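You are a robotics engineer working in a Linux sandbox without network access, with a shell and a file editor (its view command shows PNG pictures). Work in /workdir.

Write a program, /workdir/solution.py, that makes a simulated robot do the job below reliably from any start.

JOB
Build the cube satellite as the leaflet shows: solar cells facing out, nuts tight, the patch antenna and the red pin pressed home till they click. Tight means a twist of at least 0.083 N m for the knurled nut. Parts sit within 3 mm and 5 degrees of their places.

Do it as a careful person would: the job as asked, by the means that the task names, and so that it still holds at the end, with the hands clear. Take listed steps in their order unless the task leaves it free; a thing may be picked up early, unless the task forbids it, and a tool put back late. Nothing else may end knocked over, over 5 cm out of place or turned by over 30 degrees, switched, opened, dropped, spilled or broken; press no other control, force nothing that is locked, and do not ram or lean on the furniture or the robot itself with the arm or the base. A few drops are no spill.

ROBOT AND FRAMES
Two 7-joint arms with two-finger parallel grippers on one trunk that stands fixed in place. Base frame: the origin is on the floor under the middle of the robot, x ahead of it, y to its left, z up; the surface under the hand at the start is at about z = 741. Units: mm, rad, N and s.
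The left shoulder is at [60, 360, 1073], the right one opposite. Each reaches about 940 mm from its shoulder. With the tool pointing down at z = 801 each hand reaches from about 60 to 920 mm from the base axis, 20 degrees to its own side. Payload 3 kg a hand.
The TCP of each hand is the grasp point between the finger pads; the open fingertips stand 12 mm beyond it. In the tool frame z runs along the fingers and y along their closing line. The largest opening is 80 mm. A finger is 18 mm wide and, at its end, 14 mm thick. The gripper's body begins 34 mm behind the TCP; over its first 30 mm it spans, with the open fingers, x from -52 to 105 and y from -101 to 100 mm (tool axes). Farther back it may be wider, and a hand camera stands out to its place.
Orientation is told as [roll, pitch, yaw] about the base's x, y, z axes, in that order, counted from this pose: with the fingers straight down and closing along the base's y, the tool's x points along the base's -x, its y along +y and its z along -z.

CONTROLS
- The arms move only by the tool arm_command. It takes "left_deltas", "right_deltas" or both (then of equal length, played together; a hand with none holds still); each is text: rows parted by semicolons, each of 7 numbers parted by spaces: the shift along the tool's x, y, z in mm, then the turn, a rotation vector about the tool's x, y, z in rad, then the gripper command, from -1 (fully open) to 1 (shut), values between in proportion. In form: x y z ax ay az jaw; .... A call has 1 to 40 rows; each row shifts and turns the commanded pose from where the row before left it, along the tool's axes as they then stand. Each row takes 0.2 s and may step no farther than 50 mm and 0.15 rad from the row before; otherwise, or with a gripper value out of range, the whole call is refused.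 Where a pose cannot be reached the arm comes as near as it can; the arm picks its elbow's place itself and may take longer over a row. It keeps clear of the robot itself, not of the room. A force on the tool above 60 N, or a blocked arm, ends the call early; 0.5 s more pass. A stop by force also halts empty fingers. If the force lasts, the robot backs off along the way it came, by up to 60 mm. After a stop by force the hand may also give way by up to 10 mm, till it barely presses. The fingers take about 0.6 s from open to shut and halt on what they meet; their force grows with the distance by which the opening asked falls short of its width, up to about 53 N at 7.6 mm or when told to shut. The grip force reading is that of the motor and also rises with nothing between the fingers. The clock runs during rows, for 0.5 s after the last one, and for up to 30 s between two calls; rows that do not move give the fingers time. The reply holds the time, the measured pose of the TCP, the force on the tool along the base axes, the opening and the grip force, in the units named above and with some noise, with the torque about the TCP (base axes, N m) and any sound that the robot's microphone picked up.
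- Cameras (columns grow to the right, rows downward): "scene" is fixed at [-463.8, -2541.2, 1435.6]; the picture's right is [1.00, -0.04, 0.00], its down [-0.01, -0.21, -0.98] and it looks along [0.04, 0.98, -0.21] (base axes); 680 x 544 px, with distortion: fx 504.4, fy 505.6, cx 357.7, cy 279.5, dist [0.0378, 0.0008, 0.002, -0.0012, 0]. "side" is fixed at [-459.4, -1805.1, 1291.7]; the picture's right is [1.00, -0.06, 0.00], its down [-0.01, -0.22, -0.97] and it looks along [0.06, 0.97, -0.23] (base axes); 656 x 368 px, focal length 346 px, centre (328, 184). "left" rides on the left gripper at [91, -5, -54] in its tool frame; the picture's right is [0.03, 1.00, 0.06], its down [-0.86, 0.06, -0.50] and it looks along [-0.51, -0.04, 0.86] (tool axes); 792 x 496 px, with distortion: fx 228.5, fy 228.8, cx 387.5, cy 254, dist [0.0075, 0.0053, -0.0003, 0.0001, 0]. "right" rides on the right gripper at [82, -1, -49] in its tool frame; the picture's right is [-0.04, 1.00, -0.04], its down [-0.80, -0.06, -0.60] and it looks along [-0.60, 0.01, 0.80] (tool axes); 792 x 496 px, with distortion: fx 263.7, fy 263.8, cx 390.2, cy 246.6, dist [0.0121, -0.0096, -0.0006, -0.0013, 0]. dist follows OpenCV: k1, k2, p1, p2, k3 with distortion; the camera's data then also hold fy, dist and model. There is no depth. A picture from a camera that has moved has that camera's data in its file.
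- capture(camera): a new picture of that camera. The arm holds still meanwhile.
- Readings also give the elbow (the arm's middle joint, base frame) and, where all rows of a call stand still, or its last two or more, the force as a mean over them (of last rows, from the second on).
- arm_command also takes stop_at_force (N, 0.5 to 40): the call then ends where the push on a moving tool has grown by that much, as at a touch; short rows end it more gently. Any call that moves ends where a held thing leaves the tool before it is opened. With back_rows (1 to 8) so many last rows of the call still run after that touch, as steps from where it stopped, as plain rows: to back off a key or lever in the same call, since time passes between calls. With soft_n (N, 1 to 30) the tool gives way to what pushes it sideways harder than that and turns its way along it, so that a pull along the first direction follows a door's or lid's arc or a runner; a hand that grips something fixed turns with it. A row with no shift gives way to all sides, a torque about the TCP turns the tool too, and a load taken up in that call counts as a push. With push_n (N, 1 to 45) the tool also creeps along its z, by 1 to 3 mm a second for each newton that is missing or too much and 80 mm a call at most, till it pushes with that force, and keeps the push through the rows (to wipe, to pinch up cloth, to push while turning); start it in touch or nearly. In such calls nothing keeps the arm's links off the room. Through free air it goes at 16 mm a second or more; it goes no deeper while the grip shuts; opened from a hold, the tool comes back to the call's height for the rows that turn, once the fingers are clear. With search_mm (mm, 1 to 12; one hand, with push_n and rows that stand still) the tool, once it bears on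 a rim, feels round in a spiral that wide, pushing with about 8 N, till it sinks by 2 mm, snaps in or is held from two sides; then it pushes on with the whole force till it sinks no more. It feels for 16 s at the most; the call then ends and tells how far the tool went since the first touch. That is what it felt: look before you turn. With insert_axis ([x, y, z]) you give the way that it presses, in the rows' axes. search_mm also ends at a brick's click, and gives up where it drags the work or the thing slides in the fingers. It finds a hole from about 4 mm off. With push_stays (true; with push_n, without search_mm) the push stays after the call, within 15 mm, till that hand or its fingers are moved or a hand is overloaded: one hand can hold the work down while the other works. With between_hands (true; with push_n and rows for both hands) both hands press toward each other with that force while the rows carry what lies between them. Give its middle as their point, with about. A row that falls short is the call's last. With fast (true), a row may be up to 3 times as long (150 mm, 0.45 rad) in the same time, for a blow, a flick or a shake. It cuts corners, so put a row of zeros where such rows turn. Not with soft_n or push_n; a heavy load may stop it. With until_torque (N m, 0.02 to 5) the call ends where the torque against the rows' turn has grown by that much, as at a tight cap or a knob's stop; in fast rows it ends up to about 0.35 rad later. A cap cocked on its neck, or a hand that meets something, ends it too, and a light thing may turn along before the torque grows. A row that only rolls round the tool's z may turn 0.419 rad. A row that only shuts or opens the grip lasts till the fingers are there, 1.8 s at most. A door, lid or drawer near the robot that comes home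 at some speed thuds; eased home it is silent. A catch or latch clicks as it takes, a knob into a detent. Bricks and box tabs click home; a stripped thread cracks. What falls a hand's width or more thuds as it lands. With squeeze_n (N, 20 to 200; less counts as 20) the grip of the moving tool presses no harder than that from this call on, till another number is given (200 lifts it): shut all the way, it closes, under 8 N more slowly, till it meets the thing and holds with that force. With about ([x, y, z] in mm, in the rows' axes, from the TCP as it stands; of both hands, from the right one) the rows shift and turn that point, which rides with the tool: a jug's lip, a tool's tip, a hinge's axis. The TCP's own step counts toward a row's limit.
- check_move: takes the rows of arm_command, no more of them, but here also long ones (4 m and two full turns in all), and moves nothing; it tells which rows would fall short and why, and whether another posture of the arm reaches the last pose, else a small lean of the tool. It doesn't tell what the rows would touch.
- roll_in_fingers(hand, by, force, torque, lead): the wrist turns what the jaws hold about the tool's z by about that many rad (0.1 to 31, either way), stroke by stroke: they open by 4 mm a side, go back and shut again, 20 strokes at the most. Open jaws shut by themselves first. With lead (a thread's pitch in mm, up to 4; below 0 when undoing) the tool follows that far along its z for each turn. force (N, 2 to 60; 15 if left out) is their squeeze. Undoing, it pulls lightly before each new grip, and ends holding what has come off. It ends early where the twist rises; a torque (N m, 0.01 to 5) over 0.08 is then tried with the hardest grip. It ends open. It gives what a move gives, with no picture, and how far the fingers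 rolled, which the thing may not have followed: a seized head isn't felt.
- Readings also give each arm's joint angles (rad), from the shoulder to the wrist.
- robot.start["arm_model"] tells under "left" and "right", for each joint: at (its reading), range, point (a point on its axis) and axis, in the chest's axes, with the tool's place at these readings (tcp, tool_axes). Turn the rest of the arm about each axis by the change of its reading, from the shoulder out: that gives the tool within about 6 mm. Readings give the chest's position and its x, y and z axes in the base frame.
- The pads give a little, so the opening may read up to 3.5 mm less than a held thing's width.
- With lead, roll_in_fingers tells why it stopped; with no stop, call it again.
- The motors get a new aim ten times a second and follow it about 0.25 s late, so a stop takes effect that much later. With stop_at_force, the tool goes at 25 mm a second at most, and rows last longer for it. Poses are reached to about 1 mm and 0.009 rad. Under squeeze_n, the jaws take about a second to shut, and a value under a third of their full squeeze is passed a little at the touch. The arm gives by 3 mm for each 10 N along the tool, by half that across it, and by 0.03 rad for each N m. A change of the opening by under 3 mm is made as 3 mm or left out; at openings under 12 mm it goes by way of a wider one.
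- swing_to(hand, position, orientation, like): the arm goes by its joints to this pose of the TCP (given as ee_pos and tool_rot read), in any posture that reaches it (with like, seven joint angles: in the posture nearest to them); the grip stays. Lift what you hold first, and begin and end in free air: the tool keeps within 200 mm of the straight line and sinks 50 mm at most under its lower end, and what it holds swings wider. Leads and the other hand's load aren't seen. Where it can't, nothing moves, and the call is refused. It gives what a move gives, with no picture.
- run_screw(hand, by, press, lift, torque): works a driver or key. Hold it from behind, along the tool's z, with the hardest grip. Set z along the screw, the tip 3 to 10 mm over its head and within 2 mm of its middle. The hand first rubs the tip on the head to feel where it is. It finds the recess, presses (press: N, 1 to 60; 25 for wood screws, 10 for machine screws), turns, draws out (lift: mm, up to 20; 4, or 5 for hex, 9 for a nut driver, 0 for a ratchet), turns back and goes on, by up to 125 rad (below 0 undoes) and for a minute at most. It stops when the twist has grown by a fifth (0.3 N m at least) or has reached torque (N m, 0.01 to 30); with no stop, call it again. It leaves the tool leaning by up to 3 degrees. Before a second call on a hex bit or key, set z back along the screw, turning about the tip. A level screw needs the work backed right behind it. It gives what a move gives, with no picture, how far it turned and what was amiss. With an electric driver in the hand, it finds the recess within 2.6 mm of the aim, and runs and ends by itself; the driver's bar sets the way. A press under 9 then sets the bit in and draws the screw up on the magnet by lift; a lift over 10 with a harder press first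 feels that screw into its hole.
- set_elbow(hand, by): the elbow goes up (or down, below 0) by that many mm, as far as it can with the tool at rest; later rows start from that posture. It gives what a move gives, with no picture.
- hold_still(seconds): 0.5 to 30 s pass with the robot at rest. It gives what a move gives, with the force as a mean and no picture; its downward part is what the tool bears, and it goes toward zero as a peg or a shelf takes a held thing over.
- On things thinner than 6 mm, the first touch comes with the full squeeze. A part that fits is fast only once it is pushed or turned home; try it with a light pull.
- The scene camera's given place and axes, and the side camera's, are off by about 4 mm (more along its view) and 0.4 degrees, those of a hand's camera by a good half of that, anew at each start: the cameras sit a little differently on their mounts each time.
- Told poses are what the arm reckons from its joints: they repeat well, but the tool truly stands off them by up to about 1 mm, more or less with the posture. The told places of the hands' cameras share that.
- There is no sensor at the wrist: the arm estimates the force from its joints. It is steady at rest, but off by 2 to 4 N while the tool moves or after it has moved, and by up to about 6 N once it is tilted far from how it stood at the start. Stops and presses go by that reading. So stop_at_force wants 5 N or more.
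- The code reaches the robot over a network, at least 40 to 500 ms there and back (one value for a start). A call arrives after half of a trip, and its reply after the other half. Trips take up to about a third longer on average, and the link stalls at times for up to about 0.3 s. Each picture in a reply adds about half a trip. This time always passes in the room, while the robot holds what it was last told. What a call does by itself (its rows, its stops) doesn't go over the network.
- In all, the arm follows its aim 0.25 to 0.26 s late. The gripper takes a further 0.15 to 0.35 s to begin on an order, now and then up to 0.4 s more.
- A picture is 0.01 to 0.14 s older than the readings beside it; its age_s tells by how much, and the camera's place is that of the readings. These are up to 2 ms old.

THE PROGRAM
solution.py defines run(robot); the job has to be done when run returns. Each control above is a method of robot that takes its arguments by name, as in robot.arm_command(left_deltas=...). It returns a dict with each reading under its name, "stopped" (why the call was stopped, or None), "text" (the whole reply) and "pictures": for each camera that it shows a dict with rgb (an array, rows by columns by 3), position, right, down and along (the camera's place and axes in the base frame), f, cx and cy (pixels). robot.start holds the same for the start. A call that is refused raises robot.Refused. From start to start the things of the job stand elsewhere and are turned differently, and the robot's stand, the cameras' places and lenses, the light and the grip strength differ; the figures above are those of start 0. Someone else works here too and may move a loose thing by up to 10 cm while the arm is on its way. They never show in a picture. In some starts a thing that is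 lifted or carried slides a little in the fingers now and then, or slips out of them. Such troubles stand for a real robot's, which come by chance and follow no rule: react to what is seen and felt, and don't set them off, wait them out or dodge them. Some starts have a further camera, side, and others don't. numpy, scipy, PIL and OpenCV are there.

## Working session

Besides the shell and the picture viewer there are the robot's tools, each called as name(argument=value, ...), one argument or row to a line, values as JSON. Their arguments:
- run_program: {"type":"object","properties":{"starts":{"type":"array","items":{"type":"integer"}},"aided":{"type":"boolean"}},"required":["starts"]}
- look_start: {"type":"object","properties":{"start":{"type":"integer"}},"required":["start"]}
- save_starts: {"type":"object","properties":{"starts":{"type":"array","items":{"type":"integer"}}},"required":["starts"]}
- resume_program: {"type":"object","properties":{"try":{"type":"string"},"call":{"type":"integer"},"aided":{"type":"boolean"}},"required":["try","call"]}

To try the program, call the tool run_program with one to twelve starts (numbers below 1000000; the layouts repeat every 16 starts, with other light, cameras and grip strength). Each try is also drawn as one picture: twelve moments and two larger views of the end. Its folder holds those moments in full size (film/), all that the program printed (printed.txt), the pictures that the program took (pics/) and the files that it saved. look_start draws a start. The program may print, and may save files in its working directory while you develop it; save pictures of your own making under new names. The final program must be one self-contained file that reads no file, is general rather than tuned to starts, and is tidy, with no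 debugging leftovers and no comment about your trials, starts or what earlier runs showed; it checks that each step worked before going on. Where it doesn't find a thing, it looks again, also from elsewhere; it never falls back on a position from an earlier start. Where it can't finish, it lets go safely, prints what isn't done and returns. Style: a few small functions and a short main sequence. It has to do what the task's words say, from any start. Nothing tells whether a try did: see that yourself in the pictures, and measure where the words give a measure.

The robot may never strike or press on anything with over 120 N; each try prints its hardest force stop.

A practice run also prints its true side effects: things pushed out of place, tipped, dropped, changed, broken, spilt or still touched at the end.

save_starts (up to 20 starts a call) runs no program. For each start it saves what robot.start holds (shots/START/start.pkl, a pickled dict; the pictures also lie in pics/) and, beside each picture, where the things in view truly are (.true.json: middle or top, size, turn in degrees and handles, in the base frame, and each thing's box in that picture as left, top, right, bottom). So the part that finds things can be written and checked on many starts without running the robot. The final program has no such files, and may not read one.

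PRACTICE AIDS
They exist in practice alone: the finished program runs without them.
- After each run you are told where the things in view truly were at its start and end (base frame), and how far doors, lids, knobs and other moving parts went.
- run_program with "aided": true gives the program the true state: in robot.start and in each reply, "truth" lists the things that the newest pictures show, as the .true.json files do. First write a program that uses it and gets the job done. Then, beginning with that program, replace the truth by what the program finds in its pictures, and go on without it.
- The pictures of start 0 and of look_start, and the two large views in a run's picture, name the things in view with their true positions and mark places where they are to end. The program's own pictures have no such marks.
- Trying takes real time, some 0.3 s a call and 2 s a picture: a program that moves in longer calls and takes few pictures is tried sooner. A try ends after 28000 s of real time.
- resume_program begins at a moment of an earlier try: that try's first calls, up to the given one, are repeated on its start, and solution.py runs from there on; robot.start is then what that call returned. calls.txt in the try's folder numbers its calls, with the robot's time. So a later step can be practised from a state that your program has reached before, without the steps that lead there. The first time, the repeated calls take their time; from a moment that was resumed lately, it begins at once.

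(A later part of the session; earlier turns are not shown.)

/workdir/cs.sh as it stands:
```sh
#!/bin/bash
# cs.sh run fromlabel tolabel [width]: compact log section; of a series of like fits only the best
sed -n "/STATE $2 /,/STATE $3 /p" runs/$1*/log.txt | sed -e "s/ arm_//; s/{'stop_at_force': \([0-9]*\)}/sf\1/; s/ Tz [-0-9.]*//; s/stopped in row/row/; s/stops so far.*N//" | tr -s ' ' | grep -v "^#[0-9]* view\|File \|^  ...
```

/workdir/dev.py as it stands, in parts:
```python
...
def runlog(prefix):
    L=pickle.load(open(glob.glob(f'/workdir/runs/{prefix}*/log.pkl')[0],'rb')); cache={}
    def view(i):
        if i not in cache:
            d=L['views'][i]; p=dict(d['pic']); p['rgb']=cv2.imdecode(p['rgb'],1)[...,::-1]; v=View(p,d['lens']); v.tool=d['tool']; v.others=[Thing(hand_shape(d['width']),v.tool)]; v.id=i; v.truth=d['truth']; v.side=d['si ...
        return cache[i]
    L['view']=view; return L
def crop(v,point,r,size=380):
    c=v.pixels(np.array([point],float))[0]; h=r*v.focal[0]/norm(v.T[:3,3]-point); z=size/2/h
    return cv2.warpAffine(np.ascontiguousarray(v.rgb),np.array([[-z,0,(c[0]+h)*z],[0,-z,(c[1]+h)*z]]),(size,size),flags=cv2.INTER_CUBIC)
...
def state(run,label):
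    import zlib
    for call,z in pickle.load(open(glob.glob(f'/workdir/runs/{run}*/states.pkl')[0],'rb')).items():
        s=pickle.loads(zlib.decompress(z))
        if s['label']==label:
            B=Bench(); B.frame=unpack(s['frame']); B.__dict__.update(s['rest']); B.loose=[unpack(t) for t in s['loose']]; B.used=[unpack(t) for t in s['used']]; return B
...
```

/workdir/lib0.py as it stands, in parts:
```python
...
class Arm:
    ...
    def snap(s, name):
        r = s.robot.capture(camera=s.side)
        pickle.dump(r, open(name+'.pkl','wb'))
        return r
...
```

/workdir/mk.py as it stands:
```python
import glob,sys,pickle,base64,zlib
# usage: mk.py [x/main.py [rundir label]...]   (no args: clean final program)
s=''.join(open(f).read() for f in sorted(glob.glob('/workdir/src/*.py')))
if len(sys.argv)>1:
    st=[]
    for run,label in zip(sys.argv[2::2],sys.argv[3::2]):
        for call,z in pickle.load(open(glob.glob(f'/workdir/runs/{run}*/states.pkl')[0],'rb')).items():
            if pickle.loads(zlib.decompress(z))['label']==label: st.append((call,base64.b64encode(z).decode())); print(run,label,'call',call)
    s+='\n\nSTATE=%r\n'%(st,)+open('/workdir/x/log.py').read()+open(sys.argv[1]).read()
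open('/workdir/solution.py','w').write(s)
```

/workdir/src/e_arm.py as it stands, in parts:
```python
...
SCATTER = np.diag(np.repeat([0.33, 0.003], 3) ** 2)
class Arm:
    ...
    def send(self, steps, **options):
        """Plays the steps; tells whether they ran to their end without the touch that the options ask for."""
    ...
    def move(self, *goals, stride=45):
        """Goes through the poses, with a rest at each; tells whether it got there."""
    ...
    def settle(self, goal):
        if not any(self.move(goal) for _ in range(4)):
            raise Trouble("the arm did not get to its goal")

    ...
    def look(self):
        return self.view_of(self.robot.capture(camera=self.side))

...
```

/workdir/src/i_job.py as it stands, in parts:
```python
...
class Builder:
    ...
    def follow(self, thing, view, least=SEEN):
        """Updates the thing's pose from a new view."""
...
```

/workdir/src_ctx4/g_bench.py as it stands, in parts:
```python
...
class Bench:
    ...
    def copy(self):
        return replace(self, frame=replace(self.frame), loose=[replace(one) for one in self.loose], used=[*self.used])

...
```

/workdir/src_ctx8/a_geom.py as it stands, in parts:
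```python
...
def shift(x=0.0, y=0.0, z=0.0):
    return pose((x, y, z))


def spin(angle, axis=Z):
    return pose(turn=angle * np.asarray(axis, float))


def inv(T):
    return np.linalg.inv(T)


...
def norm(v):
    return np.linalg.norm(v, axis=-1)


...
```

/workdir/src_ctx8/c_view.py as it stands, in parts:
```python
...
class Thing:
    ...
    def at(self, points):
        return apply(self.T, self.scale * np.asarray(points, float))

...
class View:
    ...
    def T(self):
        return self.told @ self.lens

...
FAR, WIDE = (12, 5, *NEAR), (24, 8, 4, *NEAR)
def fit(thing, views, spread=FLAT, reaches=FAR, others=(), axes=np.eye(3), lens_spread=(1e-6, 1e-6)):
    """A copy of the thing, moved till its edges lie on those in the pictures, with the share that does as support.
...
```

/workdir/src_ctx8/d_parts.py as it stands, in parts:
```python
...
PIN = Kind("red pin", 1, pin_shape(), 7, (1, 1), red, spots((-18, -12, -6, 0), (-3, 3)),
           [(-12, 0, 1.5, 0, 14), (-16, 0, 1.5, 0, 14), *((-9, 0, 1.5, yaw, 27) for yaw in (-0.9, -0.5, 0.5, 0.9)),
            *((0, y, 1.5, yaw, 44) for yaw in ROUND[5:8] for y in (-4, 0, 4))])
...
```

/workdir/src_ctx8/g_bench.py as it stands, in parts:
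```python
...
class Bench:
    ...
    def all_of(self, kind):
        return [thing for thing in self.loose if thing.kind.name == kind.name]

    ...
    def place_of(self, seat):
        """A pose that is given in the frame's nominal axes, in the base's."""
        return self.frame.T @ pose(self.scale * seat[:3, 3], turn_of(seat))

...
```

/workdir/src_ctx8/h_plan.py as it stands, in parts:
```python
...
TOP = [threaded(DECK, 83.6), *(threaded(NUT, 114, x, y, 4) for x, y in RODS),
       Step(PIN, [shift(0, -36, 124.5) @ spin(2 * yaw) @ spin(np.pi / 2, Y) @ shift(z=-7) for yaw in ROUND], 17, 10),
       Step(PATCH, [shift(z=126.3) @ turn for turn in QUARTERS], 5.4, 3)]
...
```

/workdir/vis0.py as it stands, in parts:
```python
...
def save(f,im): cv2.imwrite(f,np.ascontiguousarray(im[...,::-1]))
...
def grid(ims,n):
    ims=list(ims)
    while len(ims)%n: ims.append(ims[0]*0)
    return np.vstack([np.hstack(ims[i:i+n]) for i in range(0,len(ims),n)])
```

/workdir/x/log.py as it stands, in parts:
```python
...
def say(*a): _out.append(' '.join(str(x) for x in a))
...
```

run_program(
  starts=[55,54,53,45],
  aided=true,
)

```text
start 55: the program ran to its end; ended at 946 s after 414 calls; force stops 0; side effects: cube pin is still touched; picture: runs/035_start55/film.png
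truly, at the start (base frame, mm): satellite frame middle [631.0, -86.0, 799.0], turned 95.0 degrees; battery board middle [661.0, 323.0, 756.0], turned -1.0 degrees; spacer bar middle [772.0, -315.0, 756.0], turned -109.0 degrees; spacer bar middle [741.0, -334.0, 756.0], turned 54.0 degrees; computer board middle [814.0, 192.0, 756.0], turned 31.0 degrees; spacer bar middle [749.0, -372.0, 756.0], turned 87.0 degrees; spacer bar middle [734.0, -421.0, 756.0], turned 50.0 degrees; radio board middle [684.0, 164.0, 750.0], turned -176.0 degrees; antenna deck middle [790.0, 310.0, 765.0], turned 59.0 degrees; solar panel middle [816.0, -54.0, 787.0], turned -108.0 degrees; solar panel middle [847.0, -64.0, 787.0], turned -108.0 degrees; solar panel middle [878.0, -74.0, 787.0], turned -108.0 degrees; solar panel middle [910.0, -84.0, 787.0], turned -108.0 degrees; knurled nut middle [695.0, -298.0, 751.0], turned -40.0 degrees; knurled nut middle [669.0, -309.0, 751.0], turned -7.0 degrees; knurled nut middle [689.0, -363.0, 751.0], turned 106.0 degrees
truly, at the end (base frame, mm): satellite frame middle [641.0, -21.0, 799.0], turned 80.0 degrees; battery board middle [641.0, -21.0, 773.0], turned 80.0 degrees; spacer bar middle [642.0, 10.0, 802.0], turned -100.0 degrees; computer board middle [642.0, -21.0, 801.0], turned 80.0 degrees; radio board middle [641.0, -22.0, 823.0], turned 80.0 degrees; antenna deck middle [641.0, -22.0, 841.0], turned 80.0 degrees; solar panel middle [649.0, 23.0, 799.0], turned 170.0 degrees; solar panel middle [598.0, -13.0, 799.0], turned -100.0 degrees; solar panel middle [633.0, -65.0, 799.0], turned -10.0 degrees; solar panel middle [685.0, -29.0, 799.0], turned 80.0 degrees; knurled nut middle [671.0, 5.0, 858.0], turned 39.0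 degrees; knurled nut middle [608.0, -47.0, 858.0], turned 72.0 degrees; knurled nut middle [664.0, -57.0, 858.0], turned -173.0 degrees; knurled nut middle [615.0, 15.0, 858.0], turned -134.0 degrees; patch antenna middle [624.0, -362.0, 748.0], turned -179.0 degrees; safety pin middle [674.0, -27.0, 893.0], turned -49.0 degrees

start 54: the program ran to its end; ended at 1214 s after 480 calls; force stops 0; side effects: cube pin is still touched; picture: runs/035_start54/film.png
truly, at the start (base frame, mm): satellite frame middle [688.0, 39.0, 809.0], turned -88.0 degrees; battery board middle [886.0, 323.0, 767.0], turned -74.0 degrees; spacer bar middle [830.0, -350.0, 767.0], turned 102.0 degrees; spacer bar middle [809.0, -387.0, 767.0], turned 66.0 degrees; computer board middle [889.0, 186.0, 767.0], turned -55.0 degrees; spacer bar middle [782.0, -433.0, 767.0], turned -88.0 degrees; spacer bar middle [805.0, -471.0, 767.0], turned -55.0 degrees; radio board middle [747.0, 202.0, 761.0], turned -33.0 degrees; antenna deck middle [764.0, 367.0, 776.0], turned -2.0 degrees; solar panel middle [715.0, -170.0, 798.0], turned -94.0 degrees; solar panel middle [747.0, -172.0, 798.0], turned -94.0 degrees; solar panel middle [780.0, -174.0, 798.0], turned -94.0 degrees; solar panel middle [812.0, -177.0, 798.0], turned -94.0 degrees; knurled nut middle [762.0, -332.0, 762.0], turned -23.0 degrees; knurled nut middle [750.0, -363.0, 762.0], turned 69.0 degrees; knurled nut middle [737.0, -391.0, 762.0], turned 107.0 degrees
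truly, at the end (base frame, mm): satellite frame middle [668.0, 10.0, 809.0], turned -102.0 degrees; battery board middle [668.0, 10.0, 784.0], turned -102.0 degrees; computer board middle [668.0, 9.0, 811.0], turned -102.0 degrees; radio board middle [668.0, 10.0, 833.0], turned -102.0 degrees; antenna deck middle [668.0, 10.0, 850.0], turned -102.0 degrees; solar panel middle [625.0, 19.0, 809.0], turned -102.0 degrees; solar panel middle [659.0, -33.0, 809.0], turned -12.0 degrees; solar panel middle [677.0, 52.0, 809.0], turned 168.0 degrees; solar panel middle [710.0, 1.0, 809.0], turned 78.0 degrees; knurled nut middle [638.0, -15.0, 867.0], turned -122.0 degrees; knurled nut middle [647.0, 45.0, 867.0], turned -3.0 degrees; knurled nut middle [692.0, -27.0, 867.0], turned 6.0 degrees; knurled nut middle [701.0, 34.0, 863.0], turned 33.0 degrees; patch antenna middle [678.0, -373.0, 759.0], turned 75.0 degrees; safety pin middle [638.0, 11.0, 903.0], turned -118.0 degrees; panel rack middle [742.0, -172.0, 761.0], turned -94.0 degrees

start 53: the simulator could not run this start; take another

start 45: the program ran to its end; ended at 946 s after 443 calls; force stops 0; side effects: cube pin is still touched; picture: runs/035_start45/film.png
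truly, at the start (base frame, mm): satellite frame middle [630.0, -12.0, 794.0], turned -15.0 degrees; battery board middle [851.0, 212.0, 750.0], turned 99.0 degrees; spacer bar middle [789.0, -276.0, 749.0], turned 89.0 degrees; spacer bar middle [833.0, -306.0, 749.0], turned 101.0 degrees; computer board middle [708.0, 383.0, 750.0], turned -80.0 degrees; spacer bar middle [835.0, -357.0, 749.0], turned 118.0 degrees; spacer bar middle [834.0, -399.0, 749.0], turned -85.0 degrees; radio board middle [703.0, 221.0, 744.0], turned 138.0 degrees; antenna deck middle [857.0, 358.0, 760.0], turned 153.0 degrees; solar panel middle [798.0, -150.0, 783.0], turned -60.0 degrees; solar panel middle [828.0, -133.0, 783.0], turned -60.0 degrees; solar panel middle [857.0, -116.0, 783.0], turned -60.0 degrees; solar panel middle [886.0, -99.0, 783.0], turned -60.0 degrees; knurled nut middle [728.0, -277.0, 744.0], turned -3.0 degrees; knurled nut middle [727.0, -367.0, 744.0], turned -163.0 degrees; knurled nut middle [752.0, -407.0, 744.0], turned 170.0 degrees
truly, at the end (base frame, mm): satellite frame middle [670.0, 18.0, 794.0], turned 0.0 degrees; battery board middle [671.0, 18.0, 768.0], turned 0.0 degrees; spacer bar middle [638.0, 18.0, 769.0], turned 0.0 degrees; spacer bar middle [638.0, 19.0, 798.0], turned -180.0 degrees; computer board middle [671.0, 19.0, 797.0], turned 0.0 degrees; spacer bar middle [703.0, 22.0, 798.0], turned -180.0 degrees; spacer bar middle [702.0, 22.0, 769.0], turned 0.0 degrees; radio board middle [671.0, 18.0, 820.0], turned 0.0 degrees; antenna deck middle [670.0, 18.0, 838.0], turned 0.0 degrees; solar panel middle [671.0, -28.0, 794.0], turned 0.0 degrees; solar panel middle [670.0, 64.0, 794.0], turned 180.0 degrees; solar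 panel middle [716.0, 18.0, 794.0], turned 90.0 degrees; solar panel middle [625.0, 18.0, 794.0], turned -90.0 degrees; knurled nut middle [702.0, 51.0, 856.0], turned -4.0 degrees; knurled nut middle [638.0, 47.0, 856.0], turned -162.0 degrees; knurled nut middle [638.0, -11.0, 856.0], turned 170.0 degrees
```

```bash
cd /workdir; ls runs | tail -5; ls runs/035_start53 2>/dev/null; for s in 55 54 45; do echo == $s; grep "^PRINT" runs/035_start$s/log.txt | tr '\n' ';'; echo; done; ./cs.sh 035_start55 pin zzz 230 | grep -v "^ fit" | cut -c1-230 | head -90; grep " roll " runs/035_start54/log.txt | sed -e "s/'torque.*}//; s/F \[[^]]*\]//" | cut -c1-200
```

```text
034_start55
034_start56
035_start45
035_start54
035_start55
== 55
PRINT touch12 depth 2.1;PRINT touch12 depth 4.4;PRINT touch12 depth 4.5;PRINT steps depth 11.2;PRINT slow12 depth 5.7;PRINT slow12 depth 5.4;PRINT touch24 depth 5.9;PRINT touch24 depth 5.7;PRINT search [0. 0. 0.] depth 6.0;PRINT search [2.5 0.  0. ] depth 5.0;PRINT search [-0.  -2.5 -0. ] depth 5.8;
== 54
PRINT Trouble: the computer board is not where it was expected;PRINT touch12 depth 8.4;PRINT touch12 depth 8.4;PRINT touch12 depth 8.5;PRINT steps depth 10.5;PRINT slow12 depth 7.8;PRINT slow12 depth 8.1;PRINT touch24 depth 7.2;PRINT touch24 depth 2.4;PRINT search [0. 0. 0.] depth 6.4;PRINT search [2.5 0.  0. ] depth 5.9;PRINT search [-0.  -2.5 -0. ] depth 9.0;
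== 45
PRINT Trouble: there is no way to take the red pin;PRINT touch12 depth 0.7;PRINT touch12 depth 0.3;PRINT touch12 depth 0.3;PRINT steps depth 1.5;PRINT slow12 depth 5.7;PRINT slow12 depth 5.4;PRINT touch24 depth 8.3;PRINT touch24 depth 1.9;PRINT search [0. 0. 0.] depth 6.9;PRINT search [2.5 0.  0. ] depth 6.2;PRINT search [-0.  -2.5 -0. ] depth 5.9;
=== STATE pin call 353 t 777.8 825.9 real 891
#354 r [675. -34.3 890.2] F [1.9 2. 4.1] w 11.5 48.1 q1.0,0.9 
#355 r sf12 [675.8 -35.1 880.7] F [0. 1. 4.] w 11.5 48.3 q1.0,0.9 row 1 (right hand): FORCE
PRINT touch12 depth 2.1
#357 r [674.9 -35. 902.6] F [-1. 0.7 3.1] w 11.5 47.5 q1.0,0.9 
#358 r [674.9 -35.2 891.3] F [0.1 1.2 4.3] w 11.5 47.9 q1.0,0.9 
#359 r sf12 [676.4 -35.5 878.4] F [-1. 1.1 8. ] w 11.5 48.4 q1.0,0.9 row 2 (right hand): FORCE
PRINT touch12 depth 4.4
#361 r [676.2 -35.4 901.1] F [1.3 1.4 2.3] w 11.5 48.1 q1.0,0.9 
#362 r [675.5 -34.7 891.4] F [-0.7 1.4 3.6] w 11.5 48.0 q1.0,0.9 
#363 r sf12 [676.3 -35.1 878.3] F [0.4 1.4 8. ] w 11.5 48.2 q1.0,0.9 row 2 (right hand): FORCE
PRINT touch12 depth 4.5
#365 r [675.8 -35.1 901.3] F [1.1 1.2 3.7] w 11.5 48.1 q1.0,0.9 
#366 r [675. -35.3 886.1] F [-0.2 1.1 4. ] w 11.5 48.0 q1.0,0.9 
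#367 r [675.6 -34.8 885.1] F [0.1 0.7 4.2] w 11.5 48.2 q1.0,0.9 
 depth -2 -2.3
#368 r [674.7 -35.2 883.9] F [0.6 0.4 4.4] w 11.5 48.1 q1.0,0.9 
 depth -1 -1.1
#369 r [674.8 -35.4 883. ] F [0.7 0.6 4.6] w 11.5 47.3 q1.0,0.9 
 depth 0 -0.2
#370 r [675.5 -34.6 881.9] F [0.6 0.8 4.5] w 11.5 48.2 q1.0,0.9 
 depth 1 0.9
#371 r [675.7 -34.8 880.8] F [0.2 0.8 4.7] w 11.5 48.4 q1.0,0.9 
 depth 2 2.0
#372 r [675.1 -35.4 881. ] F [0.9 1. 7. ] w 11.5 48.3 q1.0,0.9 
 depth 3 1.8
#373 r [675.4 -35.4 878.3] F [ 1.6 -0.9 6.4] w 11.5 48.1 q1.0,0.9 
 depth 4 4.5
#374 r [675.4 -35.4 878.3] F [ 1.8 -1.6 7.2] w 11.5 48.1 q1.0,0.9 
 depth 5 4.5
#375 r [675.5 -35.2 877.9] F [ 0.4 -1.9 9.1] w 11.5 48.0 q1.0,0.9 
 depth 6 4.9
#376 r [675.4 -35.2 877.6] F [ 0.3 -1.3 12.1] w 11.5 48.3 q1.0,0.9 
 depth 7 5.2
#377 r [675.8 -35.1 877.1] F [-0.1 -3.4 16.4] w 11.5 47.7 q1.0,0.9 
 depth 8 5.7
#378 r [675.5 -35. 871.6] F [ 3.6 -2.4 11.8] w 11.5 48.2 q1.0,0.9 
 depth 9 11.2
#379 r [675.4 -35. 871.6] F [ 5. -2.9 10.2] w 11.5 47.8 q1.0,0.9 
 depth 10 11.2
#380 r [675.4 -35. 871.6] F [ 5. -3. 10.1] w 11.5 47.9 q1.0,0.9 
 depth 11 11.2
PRINT steps depth 11.2
#382 r [673.1 -32.6 899.9] F [0.8 0.1 2.2] w 11.5 48.0 q1.0,0.9 
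#384 r [675. -34.6 891.3] F [0.2 0.2 3.9] w 11.5 47.9 q1.0,0.9 
#385 r sf12 [675.8 -34.1 877.4] F [-0.1 0.7 14.1] w 11.5 48.3 q1.0,0.9 
PRINT slow12 depth 5.7
#386 r [675.1 -34. 903.7] F [1.4 0.8 3.8] w 11.5 48.0 q1.0,0.9 
#387 r [675.5 -34.2 891.5] F [1.5 2.2 4.8] w 11.5 48.3 q1.0,0.9 
#388 r sf12 [675.9 -34.1 877.7] F [-0.4 1.1 13.1] w 11.5 48.1 q1.0,0.9 
PRINT slow12 depth 5.4
#389 r [675.4 -33.2 903.8] F [-0.7 1.6 2.7] w 11.5 47.9 q1.0,0.9 
#390 r [675.2 -34.3 891.7] F [0.6 0.5 3.7] w 11.5 48.4 q1.0,0.9 
#391 r sf24 [675.8 -33.9 877.2] F [-1.3 -0.8 13.9] w 11.5 47.9 q1.0,0.9 
PRINT touch24 depth 5.9
#392 r [675.7 -33.9 903.8] F [-0.8 1.4 3.2] w 11.5 47.9 q1.0,0.9 
#393 r [675.3 -33.7 891.9] F [0.7 0.2 4. ] w 11.5 47.7 q1.0,0.9 
#394 r sf24 [675.8 -33.4 877.4] F [-0.2 -0.4 13.4] w 11.5 48.1 q1.0,0.9 
PRINT touch24 depth 5.7
#395 r [675. -33.7 903.6] F [0.9 1.2 3. ] w 11.5 48.0 q1.0,0.9 
#397 r [675.1 -33.4 886.7] F [0.9 0.4 3.6] w 11.5 48.3 q1.0,0.9 
#398 r {'push_n': 10, 'search_mm': 4, 'insert_axis': [0.7066534357347238, -0.0028438264642454826, 0.7075541211916944]} [675.8 -34.4 877.2] F [ 0.3 0.9 11.7] w 11.5 48.0 q1.0,0.9 the right tool went since the first touch: [0.6, -1.
PRINT search [0. 0. 0.] depth 6.0
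#400 r [673.5 -34.2 898.9] F [0.3 1.1 2.9] w 11.5 48.2 q1.0,0.9 
#401 r [675.7 -32.5 902.6] F [0.1 1.2 3.4] w 11.5 48.6 q1.0,0.9 
#403 r [679. -35.3 886.4] F [ 0.8 -0.2 4.2] w 11.5 48.1 q1.0,0.9 
#404 r {'push_n': 10, 'search_mm': 4, 'insert_axis': [0.7074629772033941, -0.0020461376635029674, 0.7067474437217094]} [676.4 -32.5 878. ] F [-0.3 -1.2 6.8] w 11.5 48.2 q1.0,0.9 the right tool went since the first touch: [-2.9, 2.
PRINT search [2.5 0. 0. ] depth 5.0
#406 r [676.5 -32.6 901.4] F [ 0.3 -0.3 3.6] w 11.5 48.0 q1.0,0.9 
#407 r [675.7 -35.1 903.1] F [0.5 0.2 3.4] w 11.5 48.5 q1.0,0.9 
#409 r [678. -37.1 886.4] F [-0.7 -0.3 4.4] w 11.5 48.3 q1.0,0.9 
#410 r {'push_n': 10, 'search_mm': 4, 'insert_axis': [0.7063497319947611, -0.002628560114849933, 0.7078581402955334]} [678.6 -42.6 877.1] F [-0.7 -0.1 4.6] w 11.5 47.9 q1.0,0.9 the right tool went since the first touch: [0.5, -5.5
PRINT search [-0. -2.5 -0. ] depth 5.8
#412 r [678.4 -42.5 901.8] F [-0.1 0.2 0.8] w 11.5 48.4 q1.0,0.9 
#413 r [677.2 -34.8 902.8] F [0.1 0.8 1.4] w 11.5 48.2 q1.0,0.9 
#336 r roll {'by': 1.15, 'force': 20,  [714.4  34.6 876.7]  Tz -0.11 w 23.1 0.1 q0.9,-0.3 fingers rolled: 1.152 | strokes: 2
#346 r roll {'by': 1.15, 'force': 25,  [714.   34.3 877.1]  Tz -0.08 w 22.6 0.1 q0.9,-0.1 fingers rolled: 1.152 | strokes: 2
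#356 r roll {'by': 1.15, 'force': 30,  [714.7  34.4 877.1]  Tz -0.04 w 22.6 0.1 q0.9,0.0 fingers rolled: 0.314 | strokes: 2 | stopped: the twist at the wrist rose to the torque asked for
#358 r roll {'by': 1.15, 'force': 30,  [714.6  34.3 877.3]  Tz -0.1 w 22.6 0.0 q0.9,0.0 fingers rolled: 0.314 | strokes: 2 | stopped: the twist at the wrist rose to the torque asked for
```

```bash
cd /workdir && grep -h search_mm runs/035*/log.txt | sed 's/.*the right/the right/; s/.*the left/the left/'; for s in 54 45; do echo == $s; ./cs.sh 035_start$s pin zzz 230 | grep -v "^ fit" | grep -B1 -E "depth" | grep -v "^--" | sed -e "s/{.*}//; s/ w .*//" | paste - - | cut -c1-120; done; cat > w15.py <<'E'
from dev import *
ims=[]
for run in ('035_start55','035_start54','035_start45'):
    L=runlog(run); B=state(run,'pin'); n=len(L['views'])
    sock=B.frame.at([0,-36,119.5])
    for i in (n-13,n-11,n-9,n-6):
        v=L['view'](i); im=crop(v,sock+10*Z,18,400); ims.append(np.clip(255*(im/255.)**0.7,0,255).astype(np.uint8))
save('v/t.png',grid(ims,4))
E
OMP_NUM_THREADS=1 python3 w15.py
```

```text
the left tool went since the first touch: [-0.1, -2.0, -4.9]
the left tool went since the first touch: [-0.8, 0.3, -5.0] | stopped in row 1 (left hand): it sank and bears again, or is held from two sides; the commanded pose is now the measured one
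the left tool went since the first touch: [-1.5, -6.4, -5.5] | stopped in row 1 (left hand): it sank and bears again, or is held from two sides; the commanded pose is now the measured one
the right tool went since the first touch: [0.7, 2.5, -6.0] | stopped in row 1 (right hand): it sank and bears again, or is held from two sides; the commanded pose is now the measured one
the right tool went since the first touch: [-0.1, 2.7, -5.4] | stopped in row 1 (right hand): it sank and bears again, or is held from two sides; the commanded pose is now the measured one
the right tool went since the first touch: [-5.0, 1.2, -7.6]
the right tool went since the first touch: [0.6, -1.1, -1.0]
the right tool went since the first touch: [-2.9, 2.6, -4.5] | stopped in row 1 (right hand): it sank and bears again, or is held from two sides; the commanded pose is now the measured one
the right tool went since the first touch: [0.5, -5.5, -5.2] | stopped in row 1 (right hand): it sank and bears again, or is held from two sides; the commanded pose is now the measured one
== 54
#420 r sf12 [642.1 11.8 883.8] F [-0.2 0.4 7.6]	PRINT touch12 depth 8.4
#424 r sf12 [641.3 12.1 883.8] F [-2.6 -0.6 6.4]	PRINT touch12 depth 8.4
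#428 r sf12 [641.2 12. 883.7] F [-2.8 -1. 6.5]	PRINT touch12 depth 8.5
#432 r [641.7 12.2 894.1] F [-2.1 0.8 0.9]	 depth -2 -1.9
#433 r [641.5 12.3 893. ] F [-2.2 0.9 1.1]	 depth -1 -0.8
#434 r [641.5 12.2 892. ] F [-2.1 0.4 1.2]	 depth 0 0.2
#435 r [641.5 12.3 890.9] F [-1.9 0.5 1.4]	 depth 1 1.3
#436 r [641.7 12.1 890.3] F [-2.1 0.4 1.5]	 depth 2 1.9
#437 r [641.5 12. 890. ] F [-2.4 0.2 3.7]	 depth 3 2.2
#438 r [641.1 11.9 888.6] F [-2. 0.6 1.5]	 depth 4 3.6
#439 r [641. 11.8 887.8] F [-1.9 0.8 2.8]	 depth 5 4.4
#440 r [641.1 12. 886.8] F [-2.5 0.2 5.2]	 depth 6 5.4
#441 r [641.1 12. 886.7] F [-2.5 0.3 4.9]	 depth 7 5.5
#442 r [641.4 11.9 885.9] F [-4.7 -0.5 8.2]	 depth 8 6.3
#443 r [641.3 12.1 881.8] F [-4.9 0.1 7. ]	 depth 9 10.4
#444 r [641.4 12.1 881.7] F [-4.8 0.2 7. ]	 depth 10 10.5
#445 r [641.4 12.2 881.7] F [-4.6 -0.3 7.2]	 depth 11 10.5
PRINT steps depth 10.5	#451 r sf12 [641.3 11.7 884.3] F [1. 0.8 6.7]
PRINT slow12 depth 7.8	#454 r sf12 [640.1 10.6 884. ] F [-1.8 -0.5 7.2]
PRINT slow12 depth 8.1	#457 r sf24 [640.3 11.1 884.9] F [-2.2 -0.2 8.5]
PRINT touch24 depth 7.2	#460 r sf24 [639.9 10.9 889.7] F [-5. -3.2 17.4]
PRINT touch24 depth 2.4	#464 r  [638.7 10.9 885.5] F [-1.8 0.7 3. ]
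PRINT search [0. 0. 0.] depth 6.4	#470 r  [638.6 10.7 886. ] F [-1. -0.5 3.5]
PRINT search [2.5 0. 0. ] depth 5.9	#476 r  [629.8 6.1 882.8] F [-0.9 -4.4 8.6]
PRINT search [-0. -2.5 -0. ] depth 9.0	
== 45
#389 l sf12 [664. -19.4 881.4] F [0.3 2. 0.2]	PRINT touch12 depth 0.7
#393 l sf12 [664.8 -19. 881.8] F [-3.1 2.4 0.5]	PRINT touch12 depth 0.3
#397 l sf12 [664.7 -18.9 881.8] F [-2.1 1.2 -0.7]	PRINT touch12 depth 0.3
#401 l [665. -18.8 883.8] F [-0.3 0.8 1.4]	 depth -2 -1.7
#402 l [664.5 -18.1 883.5] F [-0.5 0.3 0.5]	 depth -1 -1.4
#403 l [664.7 -18.8 882.1] F [-0.7 0.3 -0.2]	 depth 0 0.0
#404 l [664.6 -18.7 881.7] F [-0.8 0.9 1.1]	 depth 1 0.4
#405 l [664.3 -18.9 881.4] F [-0.9 0.8 2.3]	 depth 2 0.7
#406 l [663.7 -18.8 880.7] F [-2.1 -0.1 7.2]	 depth 3 1.4
#407 l [663.7 -19. 880.7] F [-6.7 2.4 11.2]	 depth 4 1.4
#408 l [663.7 -19.2 880.5] F [-10.2 2. 20.1]	 depth 5 1.6
#409 l [664.1 -19.2 880.6] F [-10.3 4.8 27.1]	 depth 6 1.5
PRINT steps depth 1.5	#414 l sf12 [663.8 -19.1 876.6] F [-1.1 2. 8.7]
PRINT slow12 depth 5.7	#417 l sf12 [664. -19.3 876.9] F [-3.2 -0.1 8.6]
PRINT slow12 depth 5.4	#420 l sf24 [663.8 -18.9 874. ] F [-1.6 -0.6 4.5]
PRINT touch24 depth 8.3	#423 l sf24 [664.3 -19.3 880.4] F [-2. 2.6 18.4]
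PRINT touch24 depth 1.9	#427 l  [664.2 -20.7 875.5] F [-2.3 3.8 8.4]
PRINT search [0. 0. 0.] depth 6.9	#433 l  [665.4 -20.9 876.1] F [-1.7 -0.7 0.9]
PRINT search [2.5 0. 0. ] depth 6.2	#439 l  [662. -30.4 876.5] F [-2.3 1.4 -0.7]
PRINT search [-0. -2.5 -0. ] depth 5.9	
```

View /workdir/v/t.png

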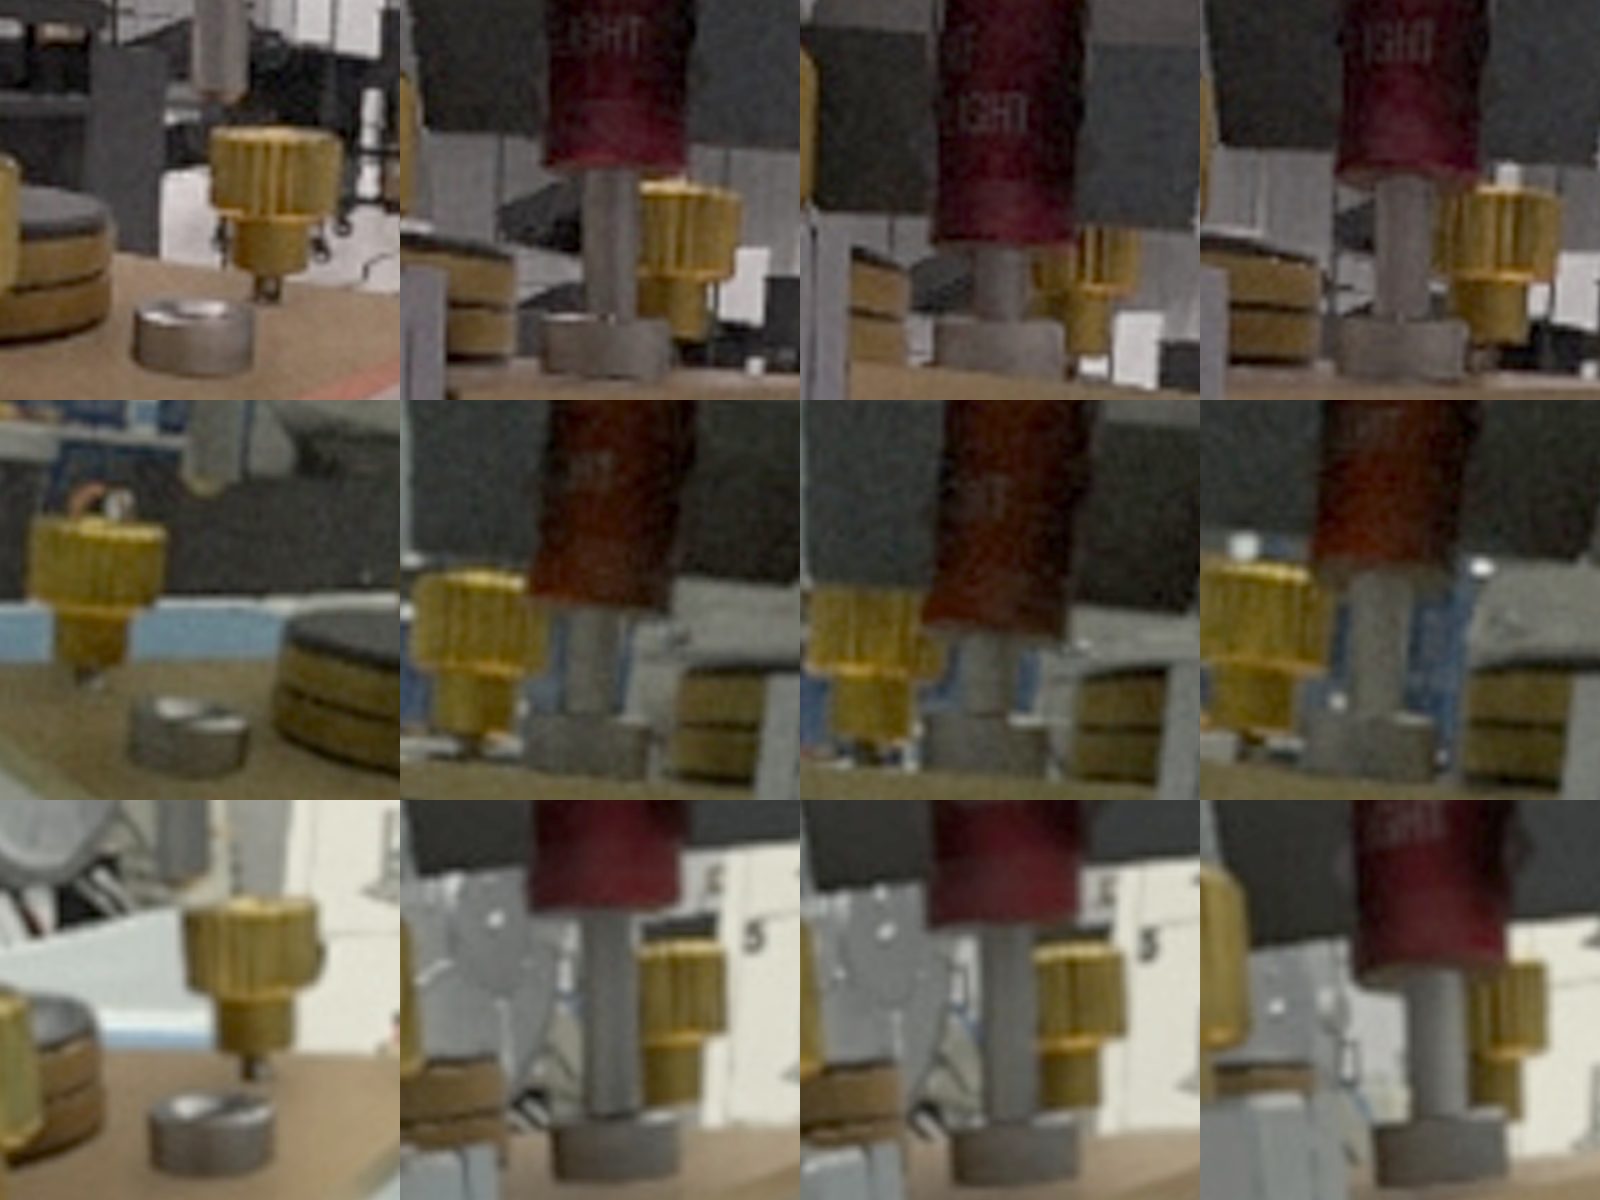

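```bash
cd /workdir && export OMP_NUM_THREADS=1
cat > x/m14.py <<'E'
_print=print
def print(*a): say('PRINT',*a); _print(*a)
def main(b):
    B=b.bench; step=TOP[5]; arm=min(b.arms,key=lambda a:a.width); entry=B.scale*step.entry
    load=inv(arm.aim)@shift(z=entry+20)@B.place_of(b.seat)
    view=arm.look(); part=B.all_of(PIN)[0]
    seen=fit(replace(part,T=view.tool@load),[view],(1,1,0.3,0.005,0.005,0.02,1e-5),FAR[1:],axes=view.tool[:3,:3]); arm.load=replace(part,T=inv(view.tool)@seen.T)
    def tool_at(lift): return shift(z=lift)@B.place_of(b.seat)@inv(arm.load.T)
    def depth(): return '%.1f'%(tool_at(entry)-arm.T)[2,3]
    def helix(r0,r1,**kw):
        a=arm.aim; P=[a]+[shift(*(r0+(r1-r0)*k/38)*spin(1.1*k)[:2,0],-11.5*k/38)@a for k in range(1,39)]+2*[shift(z=-11.5)@a]
        ok=arm.send([inv(p)@q for p,q in zip(P,P[1:])],**kw); arm.aim=P[-1] if ok and 'soft_n' not in kw else arm.T; arm.doubt=SCATTER; return ok
    for name,f in (('h1',lambda:helix(1,1,stop_at_force=25)),('h1.6',lambda:helix(1.6,1,stop_at_force=25)),('h0',lambda:helix(0,0,stop_at_force=25)),('soft',lambda:helix(0,0,stop_at_force=25,soft_n=4))):
        out=[]
        for off in (0*X,1.3*X,-1.3*X,1.3*Y,-1.3*Y):
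            T0=B.frame.T.copy(); arm.settle(shift(*off)@tool_at(entry+1)); ok=f(); d=depth()
            arm.move(shift(z=15)@arm.aim,tool_at(entry+20)); b.follow(B.frame,arm.look(),0.3); out.append('%s%s(%.1f)'%(d,'' if ok else '!',norm((B.frame.T-T0)[:2,3])))
        print(name,*out)
E
python3 mk.py x/m14.py 035_start55 pin 035_start45 pin
```

```text
035_start55 pin call 353
035_start45 pin call 387
```

resume_program(
  try="035_start55",
  call=353,
)

```text
start 55: the program ran to its end; ended at 1097 s after 82 calls; force stops 0; side effects: cube pin is still touched; picture: runs/036_start55/film.png
truly, at the start (base frame, mm): satellite frame middle [631.0, -86.0, 799.0], turned 95.0 degrees; battery board middle [661.0, 323.0, 756.0], turned -1.0 degrees; spacer bar middle [772.0, -315.0, 756.0], turned -109.0 degrees; spacer bar middle [741.0, -334.0, 756.0], turned 54.0 degrees; computer board middle [814.0, 192.0, 756.0], turned 31.0 degrees; spacer bar middle [749.0, -372.0, 756.0], turned 87.0 degrees; spacer bar middle [734.0, -421.0, 756.0], turned 50.0 degrees; radio board middle [684.0, 164.0, 750.0], turned -176.0 degrees; antenna deck middle [790.0, 310.0, 765.0], turned 59.0 degrees; solar panel middle [816.0, -54.0, 787.0], turned -108.0 degrees; solar panel middle [847.0, -64.0, 787.0], turned -108.0 degrees; solar panel middle [878.0, -74.0, 787.0], turned -108.0 degrees; solar panel middle [910.0, -84.0, 787.0], turned -108.0 degrees; knurled nut middle [695.0, -298.0, 751.0], turned -40.0 degrees; knurled nut middle [669.0, -309.0, 751.0], turned -7.0 degrees; knurled nut middle [689.0, -363.0, 751.0], turned 106.0 degrees
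truly, at the end (base frame, mm): satellite frame middle [640.0, -21.0, 799.0], turned 81.0 degrees; battery board middle [640.0, -20.0, 773.0], turned 81.0 degrees; spacer bar middle [642.0, 11.0, 802.0], turned -99.0 degrees; spacer bar middle [641.0, 11.0, 774.0], turned 81.0 degrees; computer board middle [640.0, -21.0, 801.0], turned 80.0 degrees; spacer bar middle [636.0, -51.0, 802.0], turned 81.0 degrees; spacer bar middle [635.0, -51.0, 774.0], turned 81.0 degrees; radio board middle [640.0, -21.0, 823.0], turned 80.0 degrees; antenna deck middle [640.0, -21.0, 841.0], turned 80.0 degrees; solar panel middle [647.0, 23.0, 799.0], turned 170.0 degrees; solar panel middle [597.0, -13.0, 799.0], turned -99.0 degrees; solar panel middle [633.0, -64.0, 799.0], turned -9.0 degrees; solar panel middle [684.0, -28.0, 799.0], turned 81.0 degrees; knurled nut middle [670.0, 6.0, 858.0], turned 40.0 degrees; knurled nut middle [607.0, -47.0, 858.0], turned 73.0 degrees; knurled nut middle [663.0, -56.0, 858.0], turned -173.0 degrees
h1 5.7(0.3) 6.0(0.9) 5.5(0.3) 5.3(0.4) 5.6(0.3)
h1.6 5.1(0.1) 5.5(1.1) 5.6(0.5) 5.5(0.5) 5.8(0.4)
h0 5.5(0.1) 5.4(0.4) 5.5(0.6) 5.7(0.2) 4.9(0.3)
soft 4.5(0.2) 4.4(0.5) 1.9(0.5) 3.9(0.4) 4.7(0.7)
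```

```bash
cd /workdir; grep "stop_at_force" runs/036_start55/log.txt | sed -e "s/ arm_//; s/{.*}//" | tr -s ' ' | cut -c1-150
```

```text
#356 r [676.1 -35.2 876.7] F [ 0. 1.5 16.8] Tz 0.08 w 11.5 48.2 q1.0,0.9 
#360 r [676.9 -35. 876.6] F [-0.9 0.7 15.1] Tz 0.08 w 11.5 48.5 q1.0,0.9 
#364 r [675.2 -35.2 877.1] F [ 2.9 1.1 15.8] Tz 0.23 w 11.5 48.2 q1.0,0.9 
#368 r [676.5 -34.5 877.3] F [-0.8 -1.5 15.2] Tz 0.07 w 11.5 48.0 q1.0,0.9 
#372 r [676.1 -36.1 877. ] F [-0.7 2.2 14.3] Tz 0.01 w 11.5 47.8 q1.0,0.9 
#376 r [676.7 -34.9 877.3] F [-0.7 3.8 14.5] Tz 0.11 w 11.5 48.1 q1.0,0.9 
#380 r [677.5 -35.1 877.1] F [-2.7 0. 14.6] Tz 0.02 w 11.5 47.7 q1.0,0.9 
#384 r [676.7 -34.3 876.9] F [ 0.1 0.2 14.9] Tz 0.02 w 11.5 47.8 q1.0,0.9 
#388 r [677.5 -33.6 877. ] F [-0.3 -1.9 16.9] Tz 0.1 w 11.5 47.4 q1.0,0.9 
#392 r [677.5 -35.4 876.9] F [-2.9 1.1 14.2] Tz -0.1 w 11.5 48.0 q1.0,0.9 
#396 r [677. -34.3 877.1] F [ 0.6 0.7 14.7] Tz -0.01 w 11.5 48.2 q1.0,0.9 
#400 r [678.1 -34.6 877.2] F [-1.5 1.1 13.2] Tz 0.18 w 11.5 47.3 q1.0,0.9 
#405 r [677. -34.7 876.9] F [ 2.2 0.9 15.2] Tz 0.37 w 11.5 48.2 q1.0,0.9 
#409 r [677.4 -33.8 876.9] F [ 0.7 -2.9 16.1] Tz 0.18 w 11.5 48.1 q1.0,0.9 
#413 r [677. -35.3 877.7] F [ 0.6 1.3 14.2] Tz 0.15 w 11.5 47.7 q1.0,0.9 
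#417 r [676.7 -34.9 878.1] F [0.9 1.8 7.6] Tz 0.26 w 11.5 47.7 q1.0,0.9 
#421 r [678.1 -34.8 878.2] F [-0.3 0.5 6.6] Tz 0.23 w 11.5 47.9 q1.0,0.9 
#425 r [676.7 -34.8 880.7] F [ 0. -0.4 8.2] Tz 0.01 w 11.5 48.3 q1.0,0.9 
#429 r [676.5 -34.3 878.6] F [1.9 0. 5.9] Tz 0.12 w 11.5 47.7 q1.0,0.9 
#433 r [677.3 -35.3 878.1] F [-1. 1.3 7.5] Tz 0.06 w 11.5 48.0 q1.0,0.9 
```

```bash
cd /workdir; for r in 029_start40 030_start5{0,2} 034_start5{3,6}; do echo $r $(grep "^table" runs/$r/log.txt | cut -c1-48); ./cs.sh $r step16 step17 130 | grep -B1 -E "sf(12|8|15|28|40)" | grep -v "^--" | sed "s/ q[-0-9.,]*//; s/row . (.* hand): //"; done
```

```text
029_start40 table 739.6271216683886 size 128.54541559689028
#423 r [611.3 70.9 891.9] F [-0.4 -0.5 0.1] w 24.2 38.1 
#424 r sf12 [611.5 70.9 881.1] F [ 0.2 -1.1 5.7] w 24.2 38.2 
#429 r [617. 70.6 948.2] F [-2. -1.2 -0.3] w 0.0 29.1 
#430 r sf8 [617.5 71.3 890.5] F [-0.4 -0.8 1.3] w 0.0 29.2 FORCE
030_start50 table 735.4733877895156 size 125.23442042395239
#511 r [668.1 17.9 884.7] F [-2.1 2.1 0. ] w 23.5 45.7 
#512 r sf12 [668. 18.7 875.5] F [-3.4 -1.5 9.6] w 23.5 45.8 
#517 r [667.4 19. 941.8] F [-1. 0.4 -1.6] w 0.0 36.0 
#518 r sf8 [667.1 18.5 882.8] F [-1.2 -0.6 0.3] w 0.0 35.1 FORCE
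#519 r sf15 [667.1 18.4 881.8] F [-1.3 -0.4 -1.5] w 0.0 35.4 heard: snap | FORCE
030_start52 table 731.8986989428658 size 122.00943807725935
#617 r [626.4 101.3 877.6] F [-1. 1.4 -0.4] w 22.8 57.6 
#618 r sf12 [626.3 101.7 869.1] F [-4.2 -1.2 8.8] w 22.8 57.2 
#623 r [626.3 100.6 934. ] F [-0.1 2.5 0.3] w 0.0 44.3 
#624 r sf8 [625.9 100.8 874.1] F [-1.2 0.7 0.8] w 0.0 43.8 heard: snap | FORCE
034_start53 table 750.1255998979849 size 127.84691865328975
#655 r [649. 63.3 902.5] F [-2.7 -1.4 1.5] w 23.8 62.5 
#656 r sf12 [649.4 63.5 890.9] F [-2.8 -1.7 5. ] w 23.8 62.3 
#661 r [649.8 62.9 958. ] F [-0.3 -1.5 2.5] w 0.0 34.0 
#662 r sf8 [649.9 63.1 899.3] F [-2. -1.2 2.9] w 0.0 33.8 FORCE
#663 r sf15 [649.8 63. 898.5] F [-1.7 0.6 0.6] w 0.0 34.2 heard: snap | FORCE
034_start56 table 740.3697961214081 size 128.01433147441998
#696 r [653.7 58.2 894.9] F [ 0.4 -1.2 5. ] w 23.9 51.9 
#697 r sf12 [654.7 58. 882.2] F [ 1. -0.8 6. ] w 23.9 52.1 
#702 r [657. 53.4 948.7] F [ 1.2 -0.2 3.5] w 0.0 39.5 
#703 r sf8 [656.9 53.3 890.3] F [ 1.2 -0.2 5. ] w 0.0 39.2 FORCE
#704 r sf15 [656.5 53.1 889.1] F [ 1. -0.6 2.9] w 0.0 39.8 heard: snap | FORCE
```

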